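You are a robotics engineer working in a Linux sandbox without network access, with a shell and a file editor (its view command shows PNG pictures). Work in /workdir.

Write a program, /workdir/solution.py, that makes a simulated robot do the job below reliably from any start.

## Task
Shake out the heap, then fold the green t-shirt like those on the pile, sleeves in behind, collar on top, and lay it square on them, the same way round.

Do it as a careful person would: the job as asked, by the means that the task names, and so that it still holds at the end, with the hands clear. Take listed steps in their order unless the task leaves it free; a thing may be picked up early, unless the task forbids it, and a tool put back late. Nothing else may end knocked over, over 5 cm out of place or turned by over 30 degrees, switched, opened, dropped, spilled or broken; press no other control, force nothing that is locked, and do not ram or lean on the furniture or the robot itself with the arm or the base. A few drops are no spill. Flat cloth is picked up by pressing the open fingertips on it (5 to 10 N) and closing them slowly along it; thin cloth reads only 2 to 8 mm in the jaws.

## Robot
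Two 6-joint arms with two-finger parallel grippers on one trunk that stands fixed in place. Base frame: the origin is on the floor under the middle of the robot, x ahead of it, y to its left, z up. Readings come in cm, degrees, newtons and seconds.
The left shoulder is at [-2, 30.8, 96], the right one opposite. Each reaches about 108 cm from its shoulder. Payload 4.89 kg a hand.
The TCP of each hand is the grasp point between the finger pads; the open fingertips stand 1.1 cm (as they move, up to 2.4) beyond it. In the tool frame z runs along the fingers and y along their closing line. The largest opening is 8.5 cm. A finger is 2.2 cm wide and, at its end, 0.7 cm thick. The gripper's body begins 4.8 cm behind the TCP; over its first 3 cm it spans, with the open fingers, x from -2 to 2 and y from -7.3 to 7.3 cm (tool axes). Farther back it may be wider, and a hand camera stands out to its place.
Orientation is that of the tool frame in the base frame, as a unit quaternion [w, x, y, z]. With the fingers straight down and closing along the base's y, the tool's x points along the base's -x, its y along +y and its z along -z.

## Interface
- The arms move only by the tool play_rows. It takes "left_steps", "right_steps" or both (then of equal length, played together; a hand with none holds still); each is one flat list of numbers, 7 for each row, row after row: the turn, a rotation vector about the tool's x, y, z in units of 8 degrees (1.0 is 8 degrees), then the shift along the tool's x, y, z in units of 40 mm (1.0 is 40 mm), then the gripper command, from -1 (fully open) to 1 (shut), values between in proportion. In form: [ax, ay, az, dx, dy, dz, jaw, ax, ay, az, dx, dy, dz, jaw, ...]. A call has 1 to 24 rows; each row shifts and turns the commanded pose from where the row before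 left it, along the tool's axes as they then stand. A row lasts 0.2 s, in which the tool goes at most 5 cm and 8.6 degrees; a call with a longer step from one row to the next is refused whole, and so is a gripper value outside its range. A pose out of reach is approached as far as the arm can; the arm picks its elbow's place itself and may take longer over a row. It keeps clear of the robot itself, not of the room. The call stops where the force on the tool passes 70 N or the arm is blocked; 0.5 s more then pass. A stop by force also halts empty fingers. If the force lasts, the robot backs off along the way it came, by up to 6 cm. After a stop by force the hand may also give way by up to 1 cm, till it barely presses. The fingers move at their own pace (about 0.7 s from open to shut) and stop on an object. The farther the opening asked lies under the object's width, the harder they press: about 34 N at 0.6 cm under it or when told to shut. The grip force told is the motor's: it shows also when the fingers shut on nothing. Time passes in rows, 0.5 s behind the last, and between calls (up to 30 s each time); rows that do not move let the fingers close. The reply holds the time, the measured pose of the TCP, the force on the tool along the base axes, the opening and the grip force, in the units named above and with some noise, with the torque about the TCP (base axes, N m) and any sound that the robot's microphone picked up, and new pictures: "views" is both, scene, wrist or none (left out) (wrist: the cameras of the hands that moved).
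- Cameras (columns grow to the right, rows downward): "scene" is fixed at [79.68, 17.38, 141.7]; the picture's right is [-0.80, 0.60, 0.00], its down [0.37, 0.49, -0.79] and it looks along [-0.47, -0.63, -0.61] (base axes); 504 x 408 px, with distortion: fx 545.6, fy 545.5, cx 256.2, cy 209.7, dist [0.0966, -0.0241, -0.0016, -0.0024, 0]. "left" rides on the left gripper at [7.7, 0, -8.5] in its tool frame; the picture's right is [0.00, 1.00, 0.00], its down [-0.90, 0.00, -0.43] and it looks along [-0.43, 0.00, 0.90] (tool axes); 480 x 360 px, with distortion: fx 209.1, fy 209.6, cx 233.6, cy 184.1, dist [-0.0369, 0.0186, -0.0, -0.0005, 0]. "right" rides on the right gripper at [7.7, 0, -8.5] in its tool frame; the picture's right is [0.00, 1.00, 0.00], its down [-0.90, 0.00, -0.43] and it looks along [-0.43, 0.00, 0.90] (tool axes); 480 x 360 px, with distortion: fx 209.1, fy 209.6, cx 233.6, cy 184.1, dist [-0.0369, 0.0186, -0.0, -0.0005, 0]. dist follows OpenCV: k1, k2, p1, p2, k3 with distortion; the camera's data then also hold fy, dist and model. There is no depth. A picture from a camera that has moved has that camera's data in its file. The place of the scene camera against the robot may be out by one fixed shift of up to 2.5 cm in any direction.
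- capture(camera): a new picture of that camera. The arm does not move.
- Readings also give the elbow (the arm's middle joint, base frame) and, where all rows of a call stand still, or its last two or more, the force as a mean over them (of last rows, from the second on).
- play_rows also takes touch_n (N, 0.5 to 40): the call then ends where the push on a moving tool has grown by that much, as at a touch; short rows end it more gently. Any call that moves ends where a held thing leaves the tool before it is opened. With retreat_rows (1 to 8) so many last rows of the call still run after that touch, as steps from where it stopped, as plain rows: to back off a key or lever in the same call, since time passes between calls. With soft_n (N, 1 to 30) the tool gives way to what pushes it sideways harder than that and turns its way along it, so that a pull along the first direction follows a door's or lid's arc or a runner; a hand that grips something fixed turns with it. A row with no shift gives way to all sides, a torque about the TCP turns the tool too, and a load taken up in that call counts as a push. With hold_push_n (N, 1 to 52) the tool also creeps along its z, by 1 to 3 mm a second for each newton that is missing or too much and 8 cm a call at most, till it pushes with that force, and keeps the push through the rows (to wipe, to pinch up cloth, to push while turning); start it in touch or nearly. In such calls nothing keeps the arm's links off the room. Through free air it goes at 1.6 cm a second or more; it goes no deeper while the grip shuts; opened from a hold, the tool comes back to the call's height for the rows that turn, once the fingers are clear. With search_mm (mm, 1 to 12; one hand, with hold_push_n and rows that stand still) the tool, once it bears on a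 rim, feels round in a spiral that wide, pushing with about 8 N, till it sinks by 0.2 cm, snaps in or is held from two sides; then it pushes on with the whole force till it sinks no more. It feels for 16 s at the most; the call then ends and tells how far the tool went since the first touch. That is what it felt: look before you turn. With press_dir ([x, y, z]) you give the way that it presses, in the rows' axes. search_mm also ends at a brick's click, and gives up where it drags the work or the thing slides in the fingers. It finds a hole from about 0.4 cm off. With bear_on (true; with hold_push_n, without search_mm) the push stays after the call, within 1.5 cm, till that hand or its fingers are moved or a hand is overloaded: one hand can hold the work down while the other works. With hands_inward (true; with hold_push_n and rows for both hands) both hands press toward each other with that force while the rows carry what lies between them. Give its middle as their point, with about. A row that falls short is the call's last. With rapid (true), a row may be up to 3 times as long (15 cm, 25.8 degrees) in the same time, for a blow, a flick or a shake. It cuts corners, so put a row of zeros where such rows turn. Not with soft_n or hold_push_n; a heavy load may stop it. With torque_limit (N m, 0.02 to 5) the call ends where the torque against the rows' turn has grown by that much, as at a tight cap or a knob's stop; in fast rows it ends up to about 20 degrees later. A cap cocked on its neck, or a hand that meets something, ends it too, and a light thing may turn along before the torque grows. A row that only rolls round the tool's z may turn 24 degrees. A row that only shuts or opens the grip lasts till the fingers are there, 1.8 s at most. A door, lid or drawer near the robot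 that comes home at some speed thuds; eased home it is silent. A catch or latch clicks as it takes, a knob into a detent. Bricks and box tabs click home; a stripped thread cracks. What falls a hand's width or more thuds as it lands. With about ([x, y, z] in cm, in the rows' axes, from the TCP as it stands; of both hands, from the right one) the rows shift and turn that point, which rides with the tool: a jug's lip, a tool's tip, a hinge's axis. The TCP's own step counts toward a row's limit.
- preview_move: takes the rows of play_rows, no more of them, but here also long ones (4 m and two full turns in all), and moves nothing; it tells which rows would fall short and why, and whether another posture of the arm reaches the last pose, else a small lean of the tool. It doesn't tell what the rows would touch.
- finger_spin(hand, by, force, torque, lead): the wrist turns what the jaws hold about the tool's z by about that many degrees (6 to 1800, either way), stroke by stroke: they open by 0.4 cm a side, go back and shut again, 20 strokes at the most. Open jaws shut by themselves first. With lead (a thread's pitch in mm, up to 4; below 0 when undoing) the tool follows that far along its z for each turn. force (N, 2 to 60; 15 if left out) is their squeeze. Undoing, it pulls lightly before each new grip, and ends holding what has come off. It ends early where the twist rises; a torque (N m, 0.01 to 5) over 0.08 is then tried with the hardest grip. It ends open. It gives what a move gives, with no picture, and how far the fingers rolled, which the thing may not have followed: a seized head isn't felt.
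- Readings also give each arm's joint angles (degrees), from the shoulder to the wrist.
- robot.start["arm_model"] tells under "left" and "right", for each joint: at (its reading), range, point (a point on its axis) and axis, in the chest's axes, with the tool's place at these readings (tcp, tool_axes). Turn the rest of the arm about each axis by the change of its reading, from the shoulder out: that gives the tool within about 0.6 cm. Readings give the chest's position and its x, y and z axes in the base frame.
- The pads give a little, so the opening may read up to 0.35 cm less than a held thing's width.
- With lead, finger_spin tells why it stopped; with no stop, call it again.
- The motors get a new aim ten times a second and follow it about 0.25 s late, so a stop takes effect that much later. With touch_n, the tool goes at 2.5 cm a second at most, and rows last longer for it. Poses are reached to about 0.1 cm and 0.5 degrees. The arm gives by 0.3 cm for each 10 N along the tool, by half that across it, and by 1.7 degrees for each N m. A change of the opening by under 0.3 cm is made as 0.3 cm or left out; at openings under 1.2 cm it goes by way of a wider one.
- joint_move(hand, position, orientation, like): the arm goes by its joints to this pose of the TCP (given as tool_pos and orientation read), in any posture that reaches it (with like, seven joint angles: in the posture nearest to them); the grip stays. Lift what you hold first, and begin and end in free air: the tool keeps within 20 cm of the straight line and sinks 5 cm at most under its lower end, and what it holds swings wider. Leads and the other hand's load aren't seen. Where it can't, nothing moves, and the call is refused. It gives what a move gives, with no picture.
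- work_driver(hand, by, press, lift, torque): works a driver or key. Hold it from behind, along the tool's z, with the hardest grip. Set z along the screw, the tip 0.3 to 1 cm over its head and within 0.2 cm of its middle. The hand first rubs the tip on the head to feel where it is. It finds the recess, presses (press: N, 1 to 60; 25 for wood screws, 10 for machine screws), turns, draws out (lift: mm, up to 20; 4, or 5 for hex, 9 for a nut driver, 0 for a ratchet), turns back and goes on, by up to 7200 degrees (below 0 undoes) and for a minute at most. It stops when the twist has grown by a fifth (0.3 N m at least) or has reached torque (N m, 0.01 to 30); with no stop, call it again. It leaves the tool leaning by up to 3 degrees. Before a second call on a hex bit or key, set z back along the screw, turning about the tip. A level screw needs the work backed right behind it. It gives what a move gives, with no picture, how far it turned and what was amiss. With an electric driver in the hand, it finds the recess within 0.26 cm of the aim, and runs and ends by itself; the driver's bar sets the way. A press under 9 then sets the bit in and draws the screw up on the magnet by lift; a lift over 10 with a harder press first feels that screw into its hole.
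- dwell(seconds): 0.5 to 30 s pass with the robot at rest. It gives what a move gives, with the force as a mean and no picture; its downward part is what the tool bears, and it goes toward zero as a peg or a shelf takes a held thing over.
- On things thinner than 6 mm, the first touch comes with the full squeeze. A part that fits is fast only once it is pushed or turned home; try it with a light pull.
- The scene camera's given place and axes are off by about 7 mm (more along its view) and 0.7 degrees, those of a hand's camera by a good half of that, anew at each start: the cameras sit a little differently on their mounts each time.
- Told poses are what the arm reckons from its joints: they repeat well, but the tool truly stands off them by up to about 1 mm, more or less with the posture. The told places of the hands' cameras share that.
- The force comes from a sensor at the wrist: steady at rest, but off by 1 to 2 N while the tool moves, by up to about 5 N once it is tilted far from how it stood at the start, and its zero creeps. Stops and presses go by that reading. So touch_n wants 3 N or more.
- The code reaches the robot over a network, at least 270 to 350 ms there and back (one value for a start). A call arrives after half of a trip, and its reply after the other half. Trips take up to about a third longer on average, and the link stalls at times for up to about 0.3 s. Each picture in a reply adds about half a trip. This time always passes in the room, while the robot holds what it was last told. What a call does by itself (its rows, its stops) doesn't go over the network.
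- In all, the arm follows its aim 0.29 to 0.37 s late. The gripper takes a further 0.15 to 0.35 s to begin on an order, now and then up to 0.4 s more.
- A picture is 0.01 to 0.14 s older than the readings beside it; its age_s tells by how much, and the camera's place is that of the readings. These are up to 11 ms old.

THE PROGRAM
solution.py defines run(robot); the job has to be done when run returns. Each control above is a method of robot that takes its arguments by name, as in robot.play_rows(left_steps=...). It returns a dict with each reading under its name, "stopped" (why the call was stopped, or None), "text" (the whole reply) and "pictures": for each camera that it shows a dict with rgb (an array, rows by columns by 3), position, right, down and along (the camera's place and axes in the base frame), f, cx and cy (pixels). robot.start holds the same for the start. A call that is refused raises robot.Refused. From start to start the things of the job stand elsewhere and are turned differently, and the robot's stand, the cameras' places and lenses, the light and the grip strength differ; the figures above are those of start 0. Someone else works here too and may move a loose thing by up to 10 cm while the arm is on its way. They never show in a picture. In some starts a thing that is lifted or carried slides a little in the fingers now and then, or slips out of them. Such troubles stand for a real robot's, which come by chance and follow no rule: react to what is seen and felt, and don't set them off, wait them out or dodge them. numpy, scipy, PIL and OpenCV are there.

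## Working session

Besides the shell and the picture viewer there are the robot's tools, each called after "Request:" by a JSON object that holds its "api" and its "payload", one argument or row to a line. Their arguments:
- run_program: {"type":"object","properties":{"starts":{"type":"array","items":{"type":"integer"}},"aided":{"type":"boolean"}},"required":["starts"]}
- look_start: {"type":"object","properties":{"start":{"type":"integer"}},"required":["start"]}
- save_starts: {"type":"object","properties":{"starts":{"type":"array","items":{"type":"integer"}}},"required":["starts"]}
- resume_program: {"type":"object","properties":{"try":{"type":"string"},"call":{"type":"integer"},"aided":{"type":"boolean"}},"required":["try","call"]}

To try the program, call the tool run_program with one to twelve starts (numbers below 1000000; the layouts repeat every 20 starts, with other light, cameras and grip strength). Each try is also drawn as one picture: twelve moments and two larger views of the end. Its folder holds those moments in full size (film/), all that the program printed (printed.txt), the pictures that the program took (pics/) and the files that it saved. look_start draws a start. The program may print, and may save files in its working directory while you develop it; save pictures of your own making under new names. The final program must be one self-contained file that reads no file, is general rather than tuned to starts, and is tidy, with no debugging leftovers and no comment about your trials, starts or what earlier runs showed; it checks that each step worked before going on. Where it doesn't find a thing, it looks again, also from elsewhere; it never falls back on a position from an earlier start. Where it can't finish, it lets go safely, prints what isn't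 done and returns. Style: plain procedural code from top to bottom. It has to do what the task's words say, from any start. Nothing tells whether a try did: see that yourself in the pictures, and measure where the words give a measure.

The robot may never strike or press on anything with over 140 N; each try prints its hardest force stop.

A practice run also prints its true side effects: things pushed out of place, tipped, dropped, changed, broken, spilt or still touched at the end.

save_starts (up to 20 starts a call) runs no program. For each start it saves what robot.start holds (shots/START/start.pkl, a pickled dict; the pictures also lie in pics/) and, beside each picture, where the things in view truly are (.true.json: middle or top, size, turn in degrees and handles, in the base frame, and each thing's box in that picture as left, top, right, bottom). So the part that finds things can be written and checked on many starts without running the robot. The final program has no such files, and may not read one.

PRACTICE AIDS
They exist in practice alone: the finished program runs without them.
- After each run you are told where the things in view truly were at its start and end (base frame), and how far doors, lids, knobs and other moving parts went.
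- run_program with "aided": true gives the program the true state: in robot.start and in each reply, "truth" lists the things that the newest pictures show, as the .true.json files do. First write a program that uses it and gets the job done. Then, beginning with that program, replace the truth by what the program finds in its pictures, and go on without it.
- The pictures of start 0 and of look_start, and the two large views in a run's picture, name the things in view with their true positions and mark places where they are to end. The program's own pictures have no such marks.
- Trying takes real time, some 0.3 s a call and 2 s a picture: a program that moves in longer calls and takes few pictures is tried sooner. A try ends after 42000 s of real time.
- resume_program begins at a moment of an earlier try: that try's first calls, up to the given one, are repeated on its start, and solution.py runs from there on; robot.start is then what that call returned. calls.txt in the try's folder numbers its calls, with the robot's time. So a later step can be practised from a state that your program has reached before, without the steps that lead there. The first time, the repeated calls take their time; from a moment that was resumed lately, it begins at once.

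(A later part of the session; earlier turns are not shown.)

View /workdir/view/a.jpg

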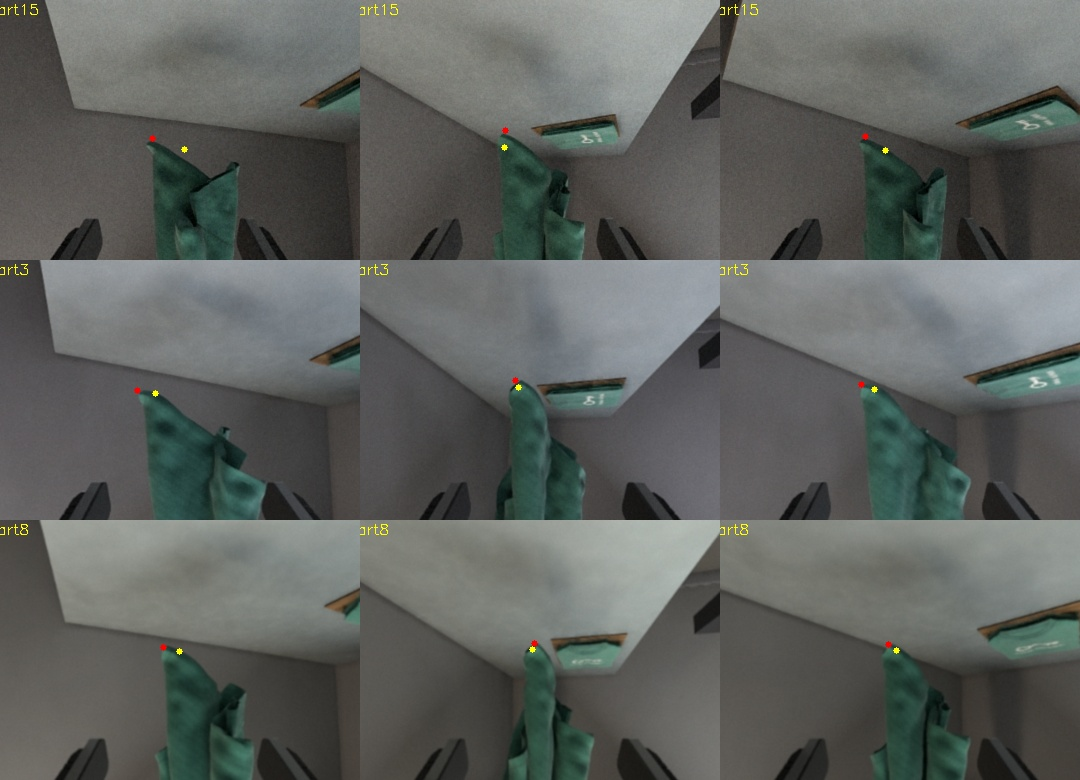

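```bash
cd /workdir && ls && ls src dev && wc -l src/* && cat src/a_head.py src/b_vision.py
```

```text
dev
old
pics
runs
shots
solution.py
src
start0
view
dev:
arm.py
build.sh
e1.py
e10.py
e10a.py
e2.py
e3.py
e4.py
e5.py
e6.py
e7.py
e8a.py
e9.py
geo.py
kin.py
lib.py
lib2.py
lib3.py
m10.py
m5.py
m6.py
m9.py
mock.py
mock.sh
mont.py
ov.py
st2.py
stage.py
stages.py
v1.py
v2.py
v3.py
v4.py
v5.py
v6.py
v7.py
zoom.py

src:
a_head.py
b_vision.py
c_motion.py
d_pile.py
dbg.py
e_fold.py
   69 src/a_head.py
  216 src/b_vision.py
  188 src/c_motion.py
  136 src/d_pile.py
   26 src/dbg.py
  302 src/e_fold.py
  937 total
"""Shake out a heaped t-shirt, fold it like the shirts on the pile and lay it on them.

Lengths are in cm and angles in degrees, in the robot's base frame.
"""
import cv2
import numpy as np
from scipy import ndimage, optimize
from scipy.spatial.transform import Rotation

HANDS = ('left', 'right')
SIDE = {'left': 1, 'right': -1}
ARM_BASE = {'left': np.array([6.0, 42.0, 96.0]), 'right': np.array([6.0, -42.0, 96.0])}
UP = np.array([0.0, 0.0, 1.0])
OPEN, SHUT = 8.5, 0.0
CAMERA = np.array([7.7, 0.0, -8.5])

# The ways in which a hand may swing and twist away from a wanted orientation to ease the arm.
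SWINGS = Rotation.concatenate([
    Rotation.from_rotvec([(a, b, 0) for a in range(-90, 91, 3) for b in range(-90, 91, 3) if np.hypot(a, b) <= 95],
                         degrees=True) * Rotation.from_euler('z', twist, degrees=True)
    for twist in (0, -12, 12, -25, 25)])
SWING_SIZES, SWINGS = np.degrees(SWINGS.magnitude()), SWINGS.as_matrix()

# Half the outline of the flat shirt, as (sideways, up) from the middle of the back of its neck.
OUTLINE = np.array([(0, 0), (4, 0.5), (7.6, 2.2), (9, 0.8), (21, -4.5), (37, -15.3), (29.7, -28), (24.7, -26)])
SLEEVE_TIP = np.array([34.5, -15.3])
COLLAR_SEAM = np.array([(1.2 - 9.6 * np.cos(t), 8.5 * np.sin(t)) for t in np.linspace(-1.35, 1.35, 40)])
PRINT_TO_NECK, PRINT_SLANT = 21.5, 6.3
TABLE_SIZE = np.array([80.0, 153.0])    # its far edge and its left end stand against walls
BOARD_RIM = np.array([3.2, 3.2])    # how much longer and wider the board is than the shirts on it

# The map on which pictures are laid out, as seen from straight above.
CELL = 0.25
MAP_ORIGIN = np.array([10.0, -80.0])
MAP = MAP_ORIGIN + CELL * np.stack(np.mgrid[:460, :880], axis=-1)

now = {}    # the robot, its latest readings and the openings last asked of its jaws
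room = {}   # what has been measured of the table and the pile


class Mishap(Exception):
    """A step did not work out."""


# ---------------------------------------------------------------- geometry

def toward(angle):
    return np.array([np.cos(np.radians(angle)), np.sin(np.radians(angle))])


def angle_of(vector):
    return np.degrees(np.arctan2(vector[1], vector[0]))


def wrap(angle, around=0, period=360):
    return (angle - around + period / 2) % period - period / 2 + around


def frame(angle):
    return np.column_stack([toward(angle), toward(angle + 90)])


def unit(vector):
    return np.asarray(vector, float) / np.linalg.norm(vector)


def point(xy, z):
    return np.array([xy[0], xy[1], z], float)


# ---------------------------------------------------------------- seeing

def sample(picture, image, points):
    """The image's values where the points (rows x columns x 3) show; NaN where the hand hides them."""
    axes = np.array([picture['right'], picture['down'], picture['along']], np.float32)
    local = (points - np.array(picture['position'])).astype(np.float32) @ axes.T
    depth = np.maximum(local[..., 2], 0.1)
    x, y = np.clip(local[..., 0] / depth, -2, 2), np.clip(local[..., 1] / depth, -2, 2)
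    k1, k2, p1, p2, k3 = picture['dist']
    r2 = x * x + y * y
    gain = 1 + r2 * (k1 + r2 * (k2 + r2 * k3))
    column = (x * gain + 2 * p1 * x * y + p2 * (r2 + 2 * x * x)) * picture['f'] + picture['cx']
    row = (y * gain + p1 * (r2 + 2 * y * y) + 2 * p2 * x * y) * picture['fy'] + picture['cy']
    values = cv2.remap(image, column.astype(np.float32), row.astype(np.float32), cv2.INTER_LINEAR,
                       borderValue=np.nan)
    values[(y > 0.6) | ((y > 0.12) & (np.abs(x) > 0.33)) | (r2 > 2.5) | (depth < 5)] = np.nan
    return values


def green_image(picture):
    """About 1 on the green cloth and 0 elsewhere."""
    red, green, blue = cv2.split(np.log(cv2.GaussianBlur(picture['rgb'].astype(np.float32), (3, 3), 0) + 8))
    tint = green - 0.6 * red - 0.4 * blue
    tint[blue > green + 0.12] = 0
    return np.clip((tint - 0.03) / 0.31, 0, 1)


def level(z):
    return np.dstack([MAP, np.full(MAP.shape[:2], z)])


def green_map(picture, z):
    return sample(picture, green_image(picture), level(z))


def at(cells, places):
    """A map's values at these places."""
    return ndimage.map_coordinates(cells, np.moveaxis(places - MAP_ORIGIN, -1, 0) / CELL, order=1, mode='nearest')


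def depth_in(mask):
    return ndimage.distance_transform_edt(mask) * CELL


def patches(mask):
    """The sizeable connected parts of a mask with their holes filled, the largest first."""
    labels, count = ndimage.label(cv2.morphologyEx(mask.astype(np.uint8), cv2.MORPH_OPEN, np.ones((3, 3))))
    areas = np.bincount(labels.ravel())[1:] * CELL ** 2
    return [ndimage.binary_fill_holes(labels == k + 1) for k in np.argsort(-areas) if areas[k] > 100]


def box_of(mask, near_angle=0):
    """Middle, angle, size (along that angle, across it) and fullness of the rectangle a patch forms."""
    points = MAP[mask]
    angle = wrap(cv2.minAreaRect(points.astype(np.float32))[2], near_angle, 90)
    for _ in range(2):
        local = points @ frame(angle)
        low, high = local.min(axis=0), local.max(axis=0)
        stations = np.linspace(0.8 * low[0] + 0.2 * high[0], 0.2 * low[0] + 0.8 * high[0], 12)
        cuts = [local[np.abs(local[:, 0] - station) < 0.5, 1] for station in stations]
        sides = np.array([(cut.min(), cut.max()) for cut in cuts])
        turn = np.degrees(np.arctan(np.polyfit(stations, sides.mean(axis=1), 1)[0]))
        angle += turn
    angle -= turn
    across = np.median(sides, axis=0)
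    along = np.percentile(local[:, 0], [0.5, 99.5])
    size = np.array([along[1] - along[0], across[1] - across[0]]) + CELL
    middle = frame(angle) @ [along.mean(), across.mean()]
    inside = (np.abs((points - middle) @ frame(angle)) < size / 2 + 1).all(axis=1)
    fullness = min(inside.sum() * CELL ** 2 / size.prod(), inside.mean())
    return {'middle': middle, 'angle': angle, 'size': size, 'fullness': fullness}


def within(box, margin):
    local = (MAP - box['middle']) @ frame(box['angle'])
    return (np.abs(local) < box['size'] / 2 + margin).all(axis=-1)


def table_edge(pictures, axis, inside, span):
    """Going down one axis from a place on the table, the first straight step in brightness."""
    places = np.arange(inside, inside - 75, -CELL)
    grid = np.meshgrid(places, np.arange(*span, 0.5), indexing='ij')
    points = np.dstack([grid[axis], grid[1 - axis], np.full(grid[0].shape, room['table'])])
    steps = []
    for picture in pictures:
        light = np.log(picture['rgb'].astype(np.float32).mean(axis=2) + 10)
        light[green_image(picture) > 0.4] = np.nan
        light = sample(picture, light, points)
        steps.append(light[6:] - light[:-6])
    steps = np.ma.masked_invalid(np.hstack(steps))
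    strength = np.abs(np.ma.median(steps, axis=1).filled(0)) * (steps.count(axis=1) > 25)
    strength = ndimage.gaussian_filter1d(strength, 2)
    if strength.max() < 0.08:
        raise Mishap('an edge of the table is not to be seen')
    first = np.argmax(strength > min(0.12, 0.5 * strength.max()))
    return places[3 + first + np.argmax(strength[first:first + 10])]


def shirt_patch(picture):
    """The loose shirt's patch on the table (None if there is none), and which cells were in view."""
    green = green_map(picture, room['table'] + 0.8)
    found = patches((green > 0.5) & ~within(room['pile'], 3))
    return (found[0] if found else None), np.isfinite(green)


def outermost(mask, middle, bias):
    """A place on the table just inside the patch's tip that is farthest from the middle, biased one way."""
    usable = (depth_in(mask) >= 1.3) & (MAP[..., 0] < 96)
    usable &= (MAP[..., 1] > room['right_edge'] + 2.5) & (MAP[..., 0] > max(room['near_edge'] + 2.5, 28))
    if not usable.any():
        raise Mishap('no part of the shirt can be pinched')
    places = MAP[usable]
    score = np.linalg.norm(places - middle, axis=1) + (places - middle) @ bias
    near = np.linalg.norm(places - places[np.argmax(score)], axis=1) < 3
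    return places[near & (score > score.max() - 0.8)].mean(axis=0)


def outline_points(side):
    """Points along the neck, both shoulders and one sleeve, and the outward normals there."""
    corners = np.vstack([OUTLINE[4:0:-1] * (-1, 1), OUTLINE])
    points, normals = [], []
    for a, b in zip(corners, corners[1:]):
        count = int(np.ceil(np.linalg.norm(b - a)))
        points += [a + (b - a) * (k + 0.5) / count for k in range(count)]
        normals += [unit((a[1] - b[1], b[0] - a[0]))] * count
    return np.array(points)[:, ::-1] * (1, side), np.array(normals)[:, ::-1] * (1, side)


def fit_shoulders(mask, seen):
    """Neck, direction of the collar, side of the spread sleeve and the share of the outline that fits."""
    depth = depth_in(mask) - depth_in(~mask)
    coarse = np.where(mask, 1, -1 * seen)[::4, ::4].astype(np.float32)
    best = (-np.inf,)
    for side in (1, -1):
        points, normals = outline_points(side)
        for angle in range(0, 360, 5):
            kernel = np.zeros((91, 91), np.float32)
            for offset in (-2.5, -1.2, 1.2, 2.5):
                cells = np.rint((points + offset * normals) @ frame(angle).T).astype(int) + 45
                np.add.at(kernel, tuple(cells.T), -np.sign(offset))
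            score = cv2.filter2D(coarse, -1, kernel, borderType=cv2.BORDER_CONSTANT)
            if score.max() > best[0]:
                best = (score.max(), MAP_ORIGIN + np.unravel_index(np.argmax(score), score.shape), angle, side)
    _, neck, angle, side = best
    points = outline_points(side)[0]

    def misfit(guess):
        return at(depth, guess[:2] + points @ frame(guess[2]).T)

    result = optimize.least_squares(misfit, [*neck, angle], loss='cauchy', f_scale=0.5, diff_step=1e-3).x
    return result[:2], result[2], side, np.mean(np.abs(misfit(result)) < 1.2)


def print_on(picture, z, mask):
    """The area of the white print inside a patch, the print's middle and the line on which it stands upright."""
    green = np.nan_to_num(green_map(picture, z), nan=1)
    white = np.clip(1 - green / 0.7, 0, 1) * (depth_in(mask) > 2)
    if white.sum() < 100:
        return 0, None, None
    places, weights = MAP[white > 0], white[white > 0]
    shortest = np.linalg.eigh(np.cov(places.T, aweights=weights))[1][:, 0]
    return white.sum() * CELL ** 2, np.average(places, axis=0, weights=weights), angle_of(shortest) + PRINT_SLANT


def creases(picture, z):
    """How much darker the green cloth is at each cell than round about it."""
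    light = np.log(picture['rgb'][..., 1].astype(np.float32) + 8)
    light[ndimage.minimum_filter(green_image(picture), 3) < 0.55] = np.nan
    light = sample(picture, light, level(z))
    known = np.isfinite(light).astype(np.float32)
    fine, broad = (cv2.GaussianBlur(np.nan_to_num(light), (0, 0), blur) / (cv2.GaussianBlur(known, (0, 0), blur) + 1e-6)
                   for blur in (1, 4))
    return (broad - fine) * known


def front_of(picture, z, mask):
    """The neck of the shirt in a patch and the way its collar points; None unless print and collar both show."""
    area, middle, upright = print_on(picture, z, mask)
    if area < 25:
        return None
    dark = creases(picture, z)
    fits = []
    for angle in (upright, upright + 180):
        necks = middle + PRINT_TO_NECK * toward(angle) + CELL * np.mgrid[-14:15, -14:15].reshape(2, -1).T
        seams = at(dark, necks[:, None] + COLLAR_SEAM @ frame(angle).T)
        best = np.argmax(np.clip(seams, -0.02, 0.02).mean(axis=1))
        fits.append((np.mean(seams[best] > 0.008), necks[best], angle))
    share, neck, angle = max(fits, key=lambda fit: fit[0])
    now['share'] = share, min(f[0] for f in fits), area    #DBG
    if share < 0.8:
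        return None
    return neck, wrap(angle + wrap(angle_of(neck - middle) + 1.3 - angle) / 2)


def span(mask, axis, station, width=1.0):
    """Where a patch begins and ends along one axis, on a band across the other."""
    places = MAP[mask & (np.abs(MAP[..., 1 - axis] - station) < width), axis]
    if len(places) < 20:
        raise Mishap('the shirt does not lie where it was laid')
    return places.min(), places.max()


def lowest_tip(pictures, hold):
    """The lowest point of the cloth hanging from a hold, carved from several views; None if unseen."""
    x, y, z = np.meshgrid(np.arange(-22, 22, 0.5) + hold[0], np.arange(-22, 22, 0.5) + hold[1],
                          np.arange(room['table'] + 7, hold[2] - 40, 0.5), indexing='ij')
    points = np.stack([x, y, z], axis=-1).reshape(-1, x.shape[2], 3)
    solid = np.all([sample(p, green_image(p), points) > 0.5 for p in pictures], axis=0).reshape(x.shape)
    labels, count = ndimage.label(solid, np.ones((3, 3, 3)))
    if count == 0 or solid.sum() < 500:
        return None
    body = points.reshape(*x.shape, 3)[labels == 1 + np.argmax(np.bincount(labels.ravel())[1:])]
    lowest = body[:, 2].min()
    return point(body[body[:, 2] < lowest + 2].mean(axis=0), lowest)
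```

```bash
cd /workdir && cat src/c_motion.py src/d_pile.py
```

```text
# ---------------------------------------------------------------- moving

def pose(hand):
    w, x, y, z = now['reading'][hand + '_orientation']
    return np.array(now['reading'][hand + '_tool_pos'], float), Rotation.from_quat([x, y, z, w]).as_matrix()


def tool(yaw, lean=0, lean_to=None):
    """Fingers down and closing square to the yaw, then swung out by the lean (toward the yaw by default)."""
    x, y = toward(yaw if lean_to is None else lean_to)
    swing = Rotation.from_rotvec([lean * y, -lean * x, 0], degrees=True)
    return (swing * Rotation.from_euler('z', yaw, degrees=True)).as_matrix() @ np.diag([-1.0, 1.0, -1.0])


def bearing(hand, xy):
    return angle_of(np.asarray(xy)[:2] - ARM_BASE[hand][:2])


def strain(hand, position, tools):
    """By how much each of these orientations would take the arm past its limits; 0 where it is at ease."""
    fingers = tools[:, :, 2]
    wrist = position - 24.2 * fingers - ARM_BASE[hand]
    radius = np.maximum(np.hypot(wrist[:, 0], wrist[:, 1]), 1e-6)
    swivel = np.arctan2(wrist[:, 1], wrist[:, 0]) + SIDE[hand] * np.arcsin(np.minimum(1, 13.3 / radius))
    outward = np.column_stack([np.cos(swivel), np.sin(swivel), 0 * swivel])
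    link = np.cross(fingers, np.cross(UP, outward))
    bend = np.maximum(np.linalg.norm(link, axis=1), 1e-6)
    link /= bend[:, None]
    forearm_end = wrist - 10 * link
    stretch = np.hypot((forearm_end * outward).sum(axis=1), forearm_end[:, 2])
    roll = np.degrees(np.arccos(np.clip(-(link * tools[:, :, 0]).sum(axis=1), -1, 1)))
    floor = min(position[2] - 2.4, room['table'] + 6)
    camera = position + tools @ CAMERA
    farthest = np.maximum(camera + 3, wrist + ARM_BASE[hand] + 5)[:, :2]
    knuckle_z = position[2] - 6.5 * np.abs(tools[:, 2, 1]) - 7.5 * tools[:, 2, 2]
    excess = [stretch - 79.5, 21 - stretch, 19 - radius, (roll - 165) / 5, (0.45 - bend) * 30,
              floor + 3.5 - camera[:, 2], floor + 1.5 - knuckle_z, *(farthest + 1.5 - room['walls']).T]
    return np.maximum(excess, 0).sum(axis=0)


def eased(hand, position, wanted):
    """The pose at this position whose orientation is nearest to the wanted one and within reach."""
    if strain(hand, position, wanted[None])[0] == 0:
        return position, wanted
    options = SWINGS @ wanted
    return position, options[np.argmin(SWING_SIZES + 40 * strain(hand, position, options))]


def place(hand, xy, height, yaw, lean=0, lean_to=None):
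    return eased(hand, point(xy, room['table'] + height), tool(yaw, lean, lean_to))


def in_reach(hand, xy, height, yaw):
    position, orientation = place(hand, xy, height, yaw)
    return strain(hand, position, orientation[None])[0] < 0.5


def play(paths, views=None, **options):
    """Run each hand through its list of (position, orientation, opening), one row to each."""
    count = len(next(iter(paths.values())))
    for first in range(0, count, 24):
        steps = {}
        for hand, path in paths.items():
            position, orientation = path[first - 1][:2] if first else pose(hand)
            rows = []
            for next_position, next_orientation, opening in path[first:first + 24]:
                turn = Rotation.from_matrix(orientation.T @ next_orientation).as_rotvec(degrees=True)
                rows += [*turn / 8, *orientation.T @ (next_position - position) / 4, 1 - 2 * opening / OPEN]
                position, orientation = next_position, next_orientation
                now[hand] = opening
            steps[hand + '_steps'] = [float(value) for value in rows]
        if views and first + 24 >= count:
            steps['views'] = views
        now['reading'] = now['robot'].play_rows(**steps, **options)
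        if now['reading']['stopped']:
            if 'touch_n' in options:
                return
            raise Mishap(now['reading']['stopped'])
        for hand, path in paths.items():
            if np.linalg.norm(pose(hand)[0] - path[first:first + 24][-1][0]) > 4 and not options:
                raise Mishap(f'the {hand} hand fell short')


def move(step=4.0, turn=7.5, opening=None, **options):
    """Take the hands named together through their lists of poses, at most step cm to a row."""
    ways = {hand: [pose(hand)] + options.pop(hand) for hand in HANDS if hand in options}
    paths = {hand: [] for hand in ways}
    for leg in range(len(next(iter(ways.values()))) - 1):
        shifts = {hand: way[leg + 1][0] - way[leg][0] for hand, way in ways.items()}
        turns = {hand: Rotation.from_matrix(way[leg][1].T @ way[leg + 1][1]).as_rotvec(degrees=True)
                 for hand, way in ways.items()}
        count = int(np.ceil(max(1, *(np.linalg.norm(shift) / step for shift in shifts.values()),
                                *(np.linalg.norm(angle) / turn for angle in turns.values()))))
        for hand, way in ways.items():
            position, orientation = way[leg]
            for share in np.arange(1, count + 1) / count:
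                rolled = orientation @ Rotation.from_rotvec(turns[hand] * share, degrees=True).as_matrix()
                paths[hand].append((position + shifts[hand] * share, rolled, now[hand] if opening is None else opening))
    play(paths, **options)
    for hand, way in ways.items():    #DBG
        if np.linalg.norm(pose(hand)[0] - way[-1][0]) > 0.9 and 'touch_n' not in options: log('  short', hand, pose(hand)[0], way[-1][0])    #DBG


def gap(hand):
    return now['reading'][hand + '_finger_gap']


def holding(hand):
    return now[hand] == SHUT and gap(hand) > 0.08


def check_hold(hands):
    if not all(holding(hand) for hand in hands):
        raise Mishap('the cloth is not in the fingers')


def set_jaws(openings):
    play({hand: [(*pose(hand), opening)] for hand, opening in openings.items()})


def tighten(hands):
    """The jaws can come to rest on soft cloth with little force: ease them open and shut them again."""
    if any(gap(hand) > 1.1 for hand in hands):
        set_jaws({hand: SHUT for hand in hands})
    for _ in range(2):
        slack = [hand for hand in hands if holding(hand) and now['reading'][hand + '_grasp_force'] < 14]
        if slack:
            show('slack')    #DBG
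            set_jaws({hand: gap(hand) + 0.35 for hand in slack})
            set_jaws({hand: SHUT for hand in slack})


def pinch(spots, opening=4.5, height=0):
    """Pinch up the cloth at each hand's (place, yaw) by pressing on it and closing."""
    for _ in range(2):
        move(opening=opening, **{hand: [place(hand, xy, height + above, yaw) for above in (12, 3.3)]
                                 for hand, (xy, yaw) in spots.items()})
        closing = [opening] * 4 + [0.6 * opening, SHUT, SHUT]
        play({hand: [(pose(hand)[0] + 0.06 * (k % 2 == 0) * pose(hand)[1][:, 0], pose(hand)[1], width)
                     for k, width in enumerate(closing)] for hand in spots}, hold_push_n=7)
        tighten(list(spots))
        show('pinched')    #DBG
        spots = {hand: spot for hand, spot in spots.items() if not holding(hand)}
        if not spots:
            return
    raise Mishap('the fingers closed on nothing')


def release(hands, opening=2.5):
    set_jaws({hand: opening for hand in hands})
    play({hand: [(pose(hand)[0] - back * pose(hand)[1][:, 2], pose(hand)[1], opening) for back in (1, 2.5, 5, 8, 11)]
          for hand in hands})


def shake(hands, stroke, times):
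    paths = {}
    for hand in hands:
        position, orientation = pose(hand)
        paths[hand] = [(position - UP * drop, orientation, SHUT) for drop in (stroke, stroke, 0, 0)] * times
    play(paths, rapid=True)
    check_hold(hands)


def view_pose(hand, xy, height):
    """The pose that puts the hand's camera as nearly above a place as the arm allows."""
    homeward = unit(ARM_BASE[hand][:2] - xy)
    for back in range(0, 80, 2):
        eye = point(xy + back * homeward, room['table'] + height)
        orientation = tool(0, np.degrees(np.arctan2(xy[0] - eye[0], height)) - 10)
        if strain(hand, eye - orientation @ CAMERA, orientation[None])[0] == 0:
            break
    return eye - orientation @ CAMERA, orientation


def snap(hand):
    return now['robot'].capture(camera=hand)['pictures'][hand]


def look(height, **places):
    """Pictures from above the places, one from each hand named."""
    move(opening=OPEN, **{hand: [view_pose(hand, np.asarray(xy, float), height)] for hand, xy in places.items()})
    return [snap(hand) for hand in places]


def park(hand):
    return place(hand, (48, 62 if hand == 'left' else min(-35, room['right_edge'] - 10)), 42, 0)


# ---------------------------------------------------------------- the table and the pile

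def survey():
    """Find the pile and the heap, and measure the table and the pile."""
    room['table'], room['walls'] = 75.0, np.array([95.0, 100.0])
    for y in (10, 40, -15):
        pictures = [picture for x in (66, 44) for picture in look(66, left=(x, y + 33), right=(x, y - 33))]
        boxes = [box_of(patch) for patch in patches((green_maps(pictures, room['table'] + 3) > 0.5).any(axis=0))]
        if len(boxes) >= 2:
            break
    else:
        raise Mishap('the heap and the pile are not both in sight')
    pile, heap = sorted(boxes[:2], key=lambda box: -box['fullness'] * box['size'].prod())
    room['pile'], room['shirt'] = pile, heap['middle']

    pair = look(52, left=pile['middle'] + (0, 6)) + look(52, left=pile['middle'] - (0, 16))
    room['pile_top'] = height_by_parallax(pair, pile['middle'], room['table'] + 4)
    bare = pile['middle'] + 27 * unit(heap['middle'] - pile['middle'])
    above = place('left', bare, room['pile_top'] + 2 - room['table'], 0)
    move(left=[above])
    move(left=[(above[0] - 16 * UP, above[1])], step=0.7, touch_n=4)
    if not now['reading']['stopped']:
        raise Mishap('no table was felt beside the pile')
    position, orientation = pose('left')
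    room['table'] = position[2] - 1.1 - 5 * abs(orientation[2, 1])
    show('table')    #DBG
    move(left=[(position + 22 * UP, orientation)])

    x, y = heap['middle']
    room['right_edge'] = table_edge(pictures, 1, y + 15, (x - 35, x + 30))
    room['near_edge'] = table_edge(pictures, 0, x, (room['right_edge'] + 3, room['right_edge'] + 55))
    room['walls'] = TABLE_SIZE + (room['near_edge'], room['right_edge'])
    room['clear'] = y + 18
    room['pile'] = pile = measure_pile(pile)
    room['size'], room['home'] = pile['size'], np.array([*pile['middle'], pile['angle']])
    log('SURVEY', {k: v for k, v in room.items() if k != 'home'})    #DBG


def measure_pile(expected):
    """The rectangle that the pile forms, looked for near where it is expected."""
    for height in (54, 68):
        green = green_maps(look(height, left=expected['middle']), room['pile_top'] - 1)[0] > 0.5
        green &= (np.linalg.norm(MAP - expected['middle'], axis=-1) < 42) & (MAP[..., 1] > room['clear'])
        boxes = [box_of(patch, expected['angle']) for patch in patches(green)]
        boxes = [box for box in boxes if np.linalg.norm(box['middle'] - expected['middle']) < 16]
        if boxes and (boxes[0]['fullness'] > 0.88 or height == 68):
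            log('  pile', boxes[0], pile_truth())    #DBG
            return boxes[0]
    raise Mishap('the pile is not where it was')


def pushes(start, end, count=4, slack=0):
    """For poses (x, y, angle) of the pile's board: the cost of sliding it from start to end in one arc
    (infinite if the left hand cannot), and the places (as x + iy) and headings of the pushing fingers.

    The board rubs on its four corners; the sum of that friction tells which side to push, and where."""
    start, end = start[..., None, :], end[..., None, :]
    origin, chord = start[..., 0] + 1j * start[..., 1], (end - start)[..., :2] @ [1, 1j]
    facing, turn = np.exp(1j * np.radians(start[..., 2])), 1j * np.radians((end - start)[..., 2] + 1e-3)
    half_length, half_width = (room['size'] + BOARD_RIM) / 2
    corners = half_length * np.array([1, 1, -1, -1]) + 1j * half_width * np.array([1, -1, 1, -1])
    rubs = chord * turn / np.expm1(turn) / facing + turn * corners
    travel = np.abs(rubs).mean(axis=-1)
    rubs /= np.abs(rubs)
    force, moment = rubs.sum(axis=-1, keepdims=True), (corners.conj() * rubs).imag.sum(axis=-1, keepdims=True)
    quarter = np.rint(np.angle(force) * 2 / np.pi)
    force = force / 1j ** quarter + 1e-6
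    depth, breadth = np.where(quarter % 2, half_width, half_length), np.where(quarter % 2, half_length, half_width)
    lever, slant = -(moment + depth * force.imag) / force.real, np.abs(np.angle(force, deg=True))

    turns = turn * np.linspace(0, 1, count)
    middles, facings = origin + chord * np.expm1(turns) / np.expm1(turn), facing * np.exp(turns)
    headings = facings * 1j ** quarter
    fingers = middles + headings * (-depth - 0.7 + 1j * np.clip(lever, 6 - breadth, breadth - 6))
    reach = np.abs(fingers - 5 * headings - complex(*ARM_BASE['left'][:2]))
    rim = middles[..., None] + facings[..., None] * corners
    possible = (slant < 20 + 6 * slack) & (np.abs(lever) < breadth - 4 + 2 * slack)
    possible = possible & (reach > 35 - 3 * slack) & (reach < 86 + 2.5 * slack)
    for extent in (rim + 2 + 2j, fingers[..., None] + 10 + 10j, (fingers - 13 * headings)[..., None] + 4 + 4j):
        possible &= (extent.real.max(axis=-1) < room['walls'][0]) & (extent.imag.max(axis=-1) < room['walls'][1])
    possible &= rim.real.min(axis=-1) > room['near_edge'] - 1 - 2 * slack
    possible &= (rim.imag.min(axis=-1) > room['clear'] - 2 * slack) & (fingers.imag > room['clear'] + 5)
    return np.where(possible.all(axis=-1), travel + 0.5 * slant[..., 0], np.inf), fingers, np.angle(headings, deg=True)


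def next_stop(here, goal):
    """The board's pose after the first of the fewest pushes that take it to the goal; None if there are none."""
    nudges = np.mgrid[-1:2, -1:2, -1:2].reshape(3, -1).T
    stops = goal + nudges * (1, 1, 3)
    cost = pushes(here, stops, slack=1)[0] + 8 * np.abs(nudges).sum(axis=1)
    if np.isinf(cost.min()):
        stops = np.mgrid[36:90:3, -10:105:3, -120:46:10].reshape(3, -1).T.astype(float)
        first, last = pushes(here, stops, slack=0.5)[0], pushes(stops, goal)[0]
        cost = first + last
        if np.isinf(cost.min()):
            after, before = np.argsort(first)[:600:2], np.argsort(last)[:600:2]
            cost[after] = first[after] + (pushes(stops[after, None], stops[before])[0] + last[before]).min(axis=1)
    return stops[np.argmin(cost)] if np.isfinite(cost.min()) else None


def slide_pile(goal, tolerance):
    """Slide the pile on its board with the left hand's open fingers to a pose (x, y, angle). Tells if it got there."""
    for attempt in range(7):
        here = np.array([*room['pile']['middle'], room['pile']['angle']])
        if (np.abs(here - goal) < tolerance).all():
            return True
        stop = next_stop(here, np.asarray(goal, float))
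        log('PUSH from', here, 'to', goal, 'via', stop)    #DBG
        if stop is None or attempt == 6:
            return False
        _, places, headings = pushes(here, stop, 12)
        places = np.column_stack([places.real, places.imag])
        rolls = wrap(headings - [bearing('left', xy) for xy in places])
        spin = 180 * (np.abs(rolls).max() > 155)

        def finger(k, back, height):
            return (point(places[k] - back * toward(headings[k]), room['table'] + height),
                    tool(headings[k] + spin, 10, headings[k]))

        start = finger(0, 3, 0)[0][:2]
        move(opening=OPEN, left=[place('left', start, 26, headings[0] + spin), finger(0, 3, 12), finger(0, 3, 1.7)])
        move(step=2.2, left=[finger(k, 0, 1.7) for k in range(12)])
        show('pushed')    #DBG
        move(left=[finger(-1, 3, 2.7), finger(-1, 3, 14), place('left', places[-1], 30, headings[-1] + spin)])
        room['pile'] = measure_pile({'middle': stop[:2], 'angle': stop[2]})


def check_pile():
    """Look at the pile again; where someone has shifted it, it belongs that much farther on."""
    pile = measure_pile(room['pile'])
    shift = pile['middle'] - room['pile']['middle']
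    if np.linalg.norm(shift) > 2:
        room['home'][:2] += shift
    room['pile'] = pile
```

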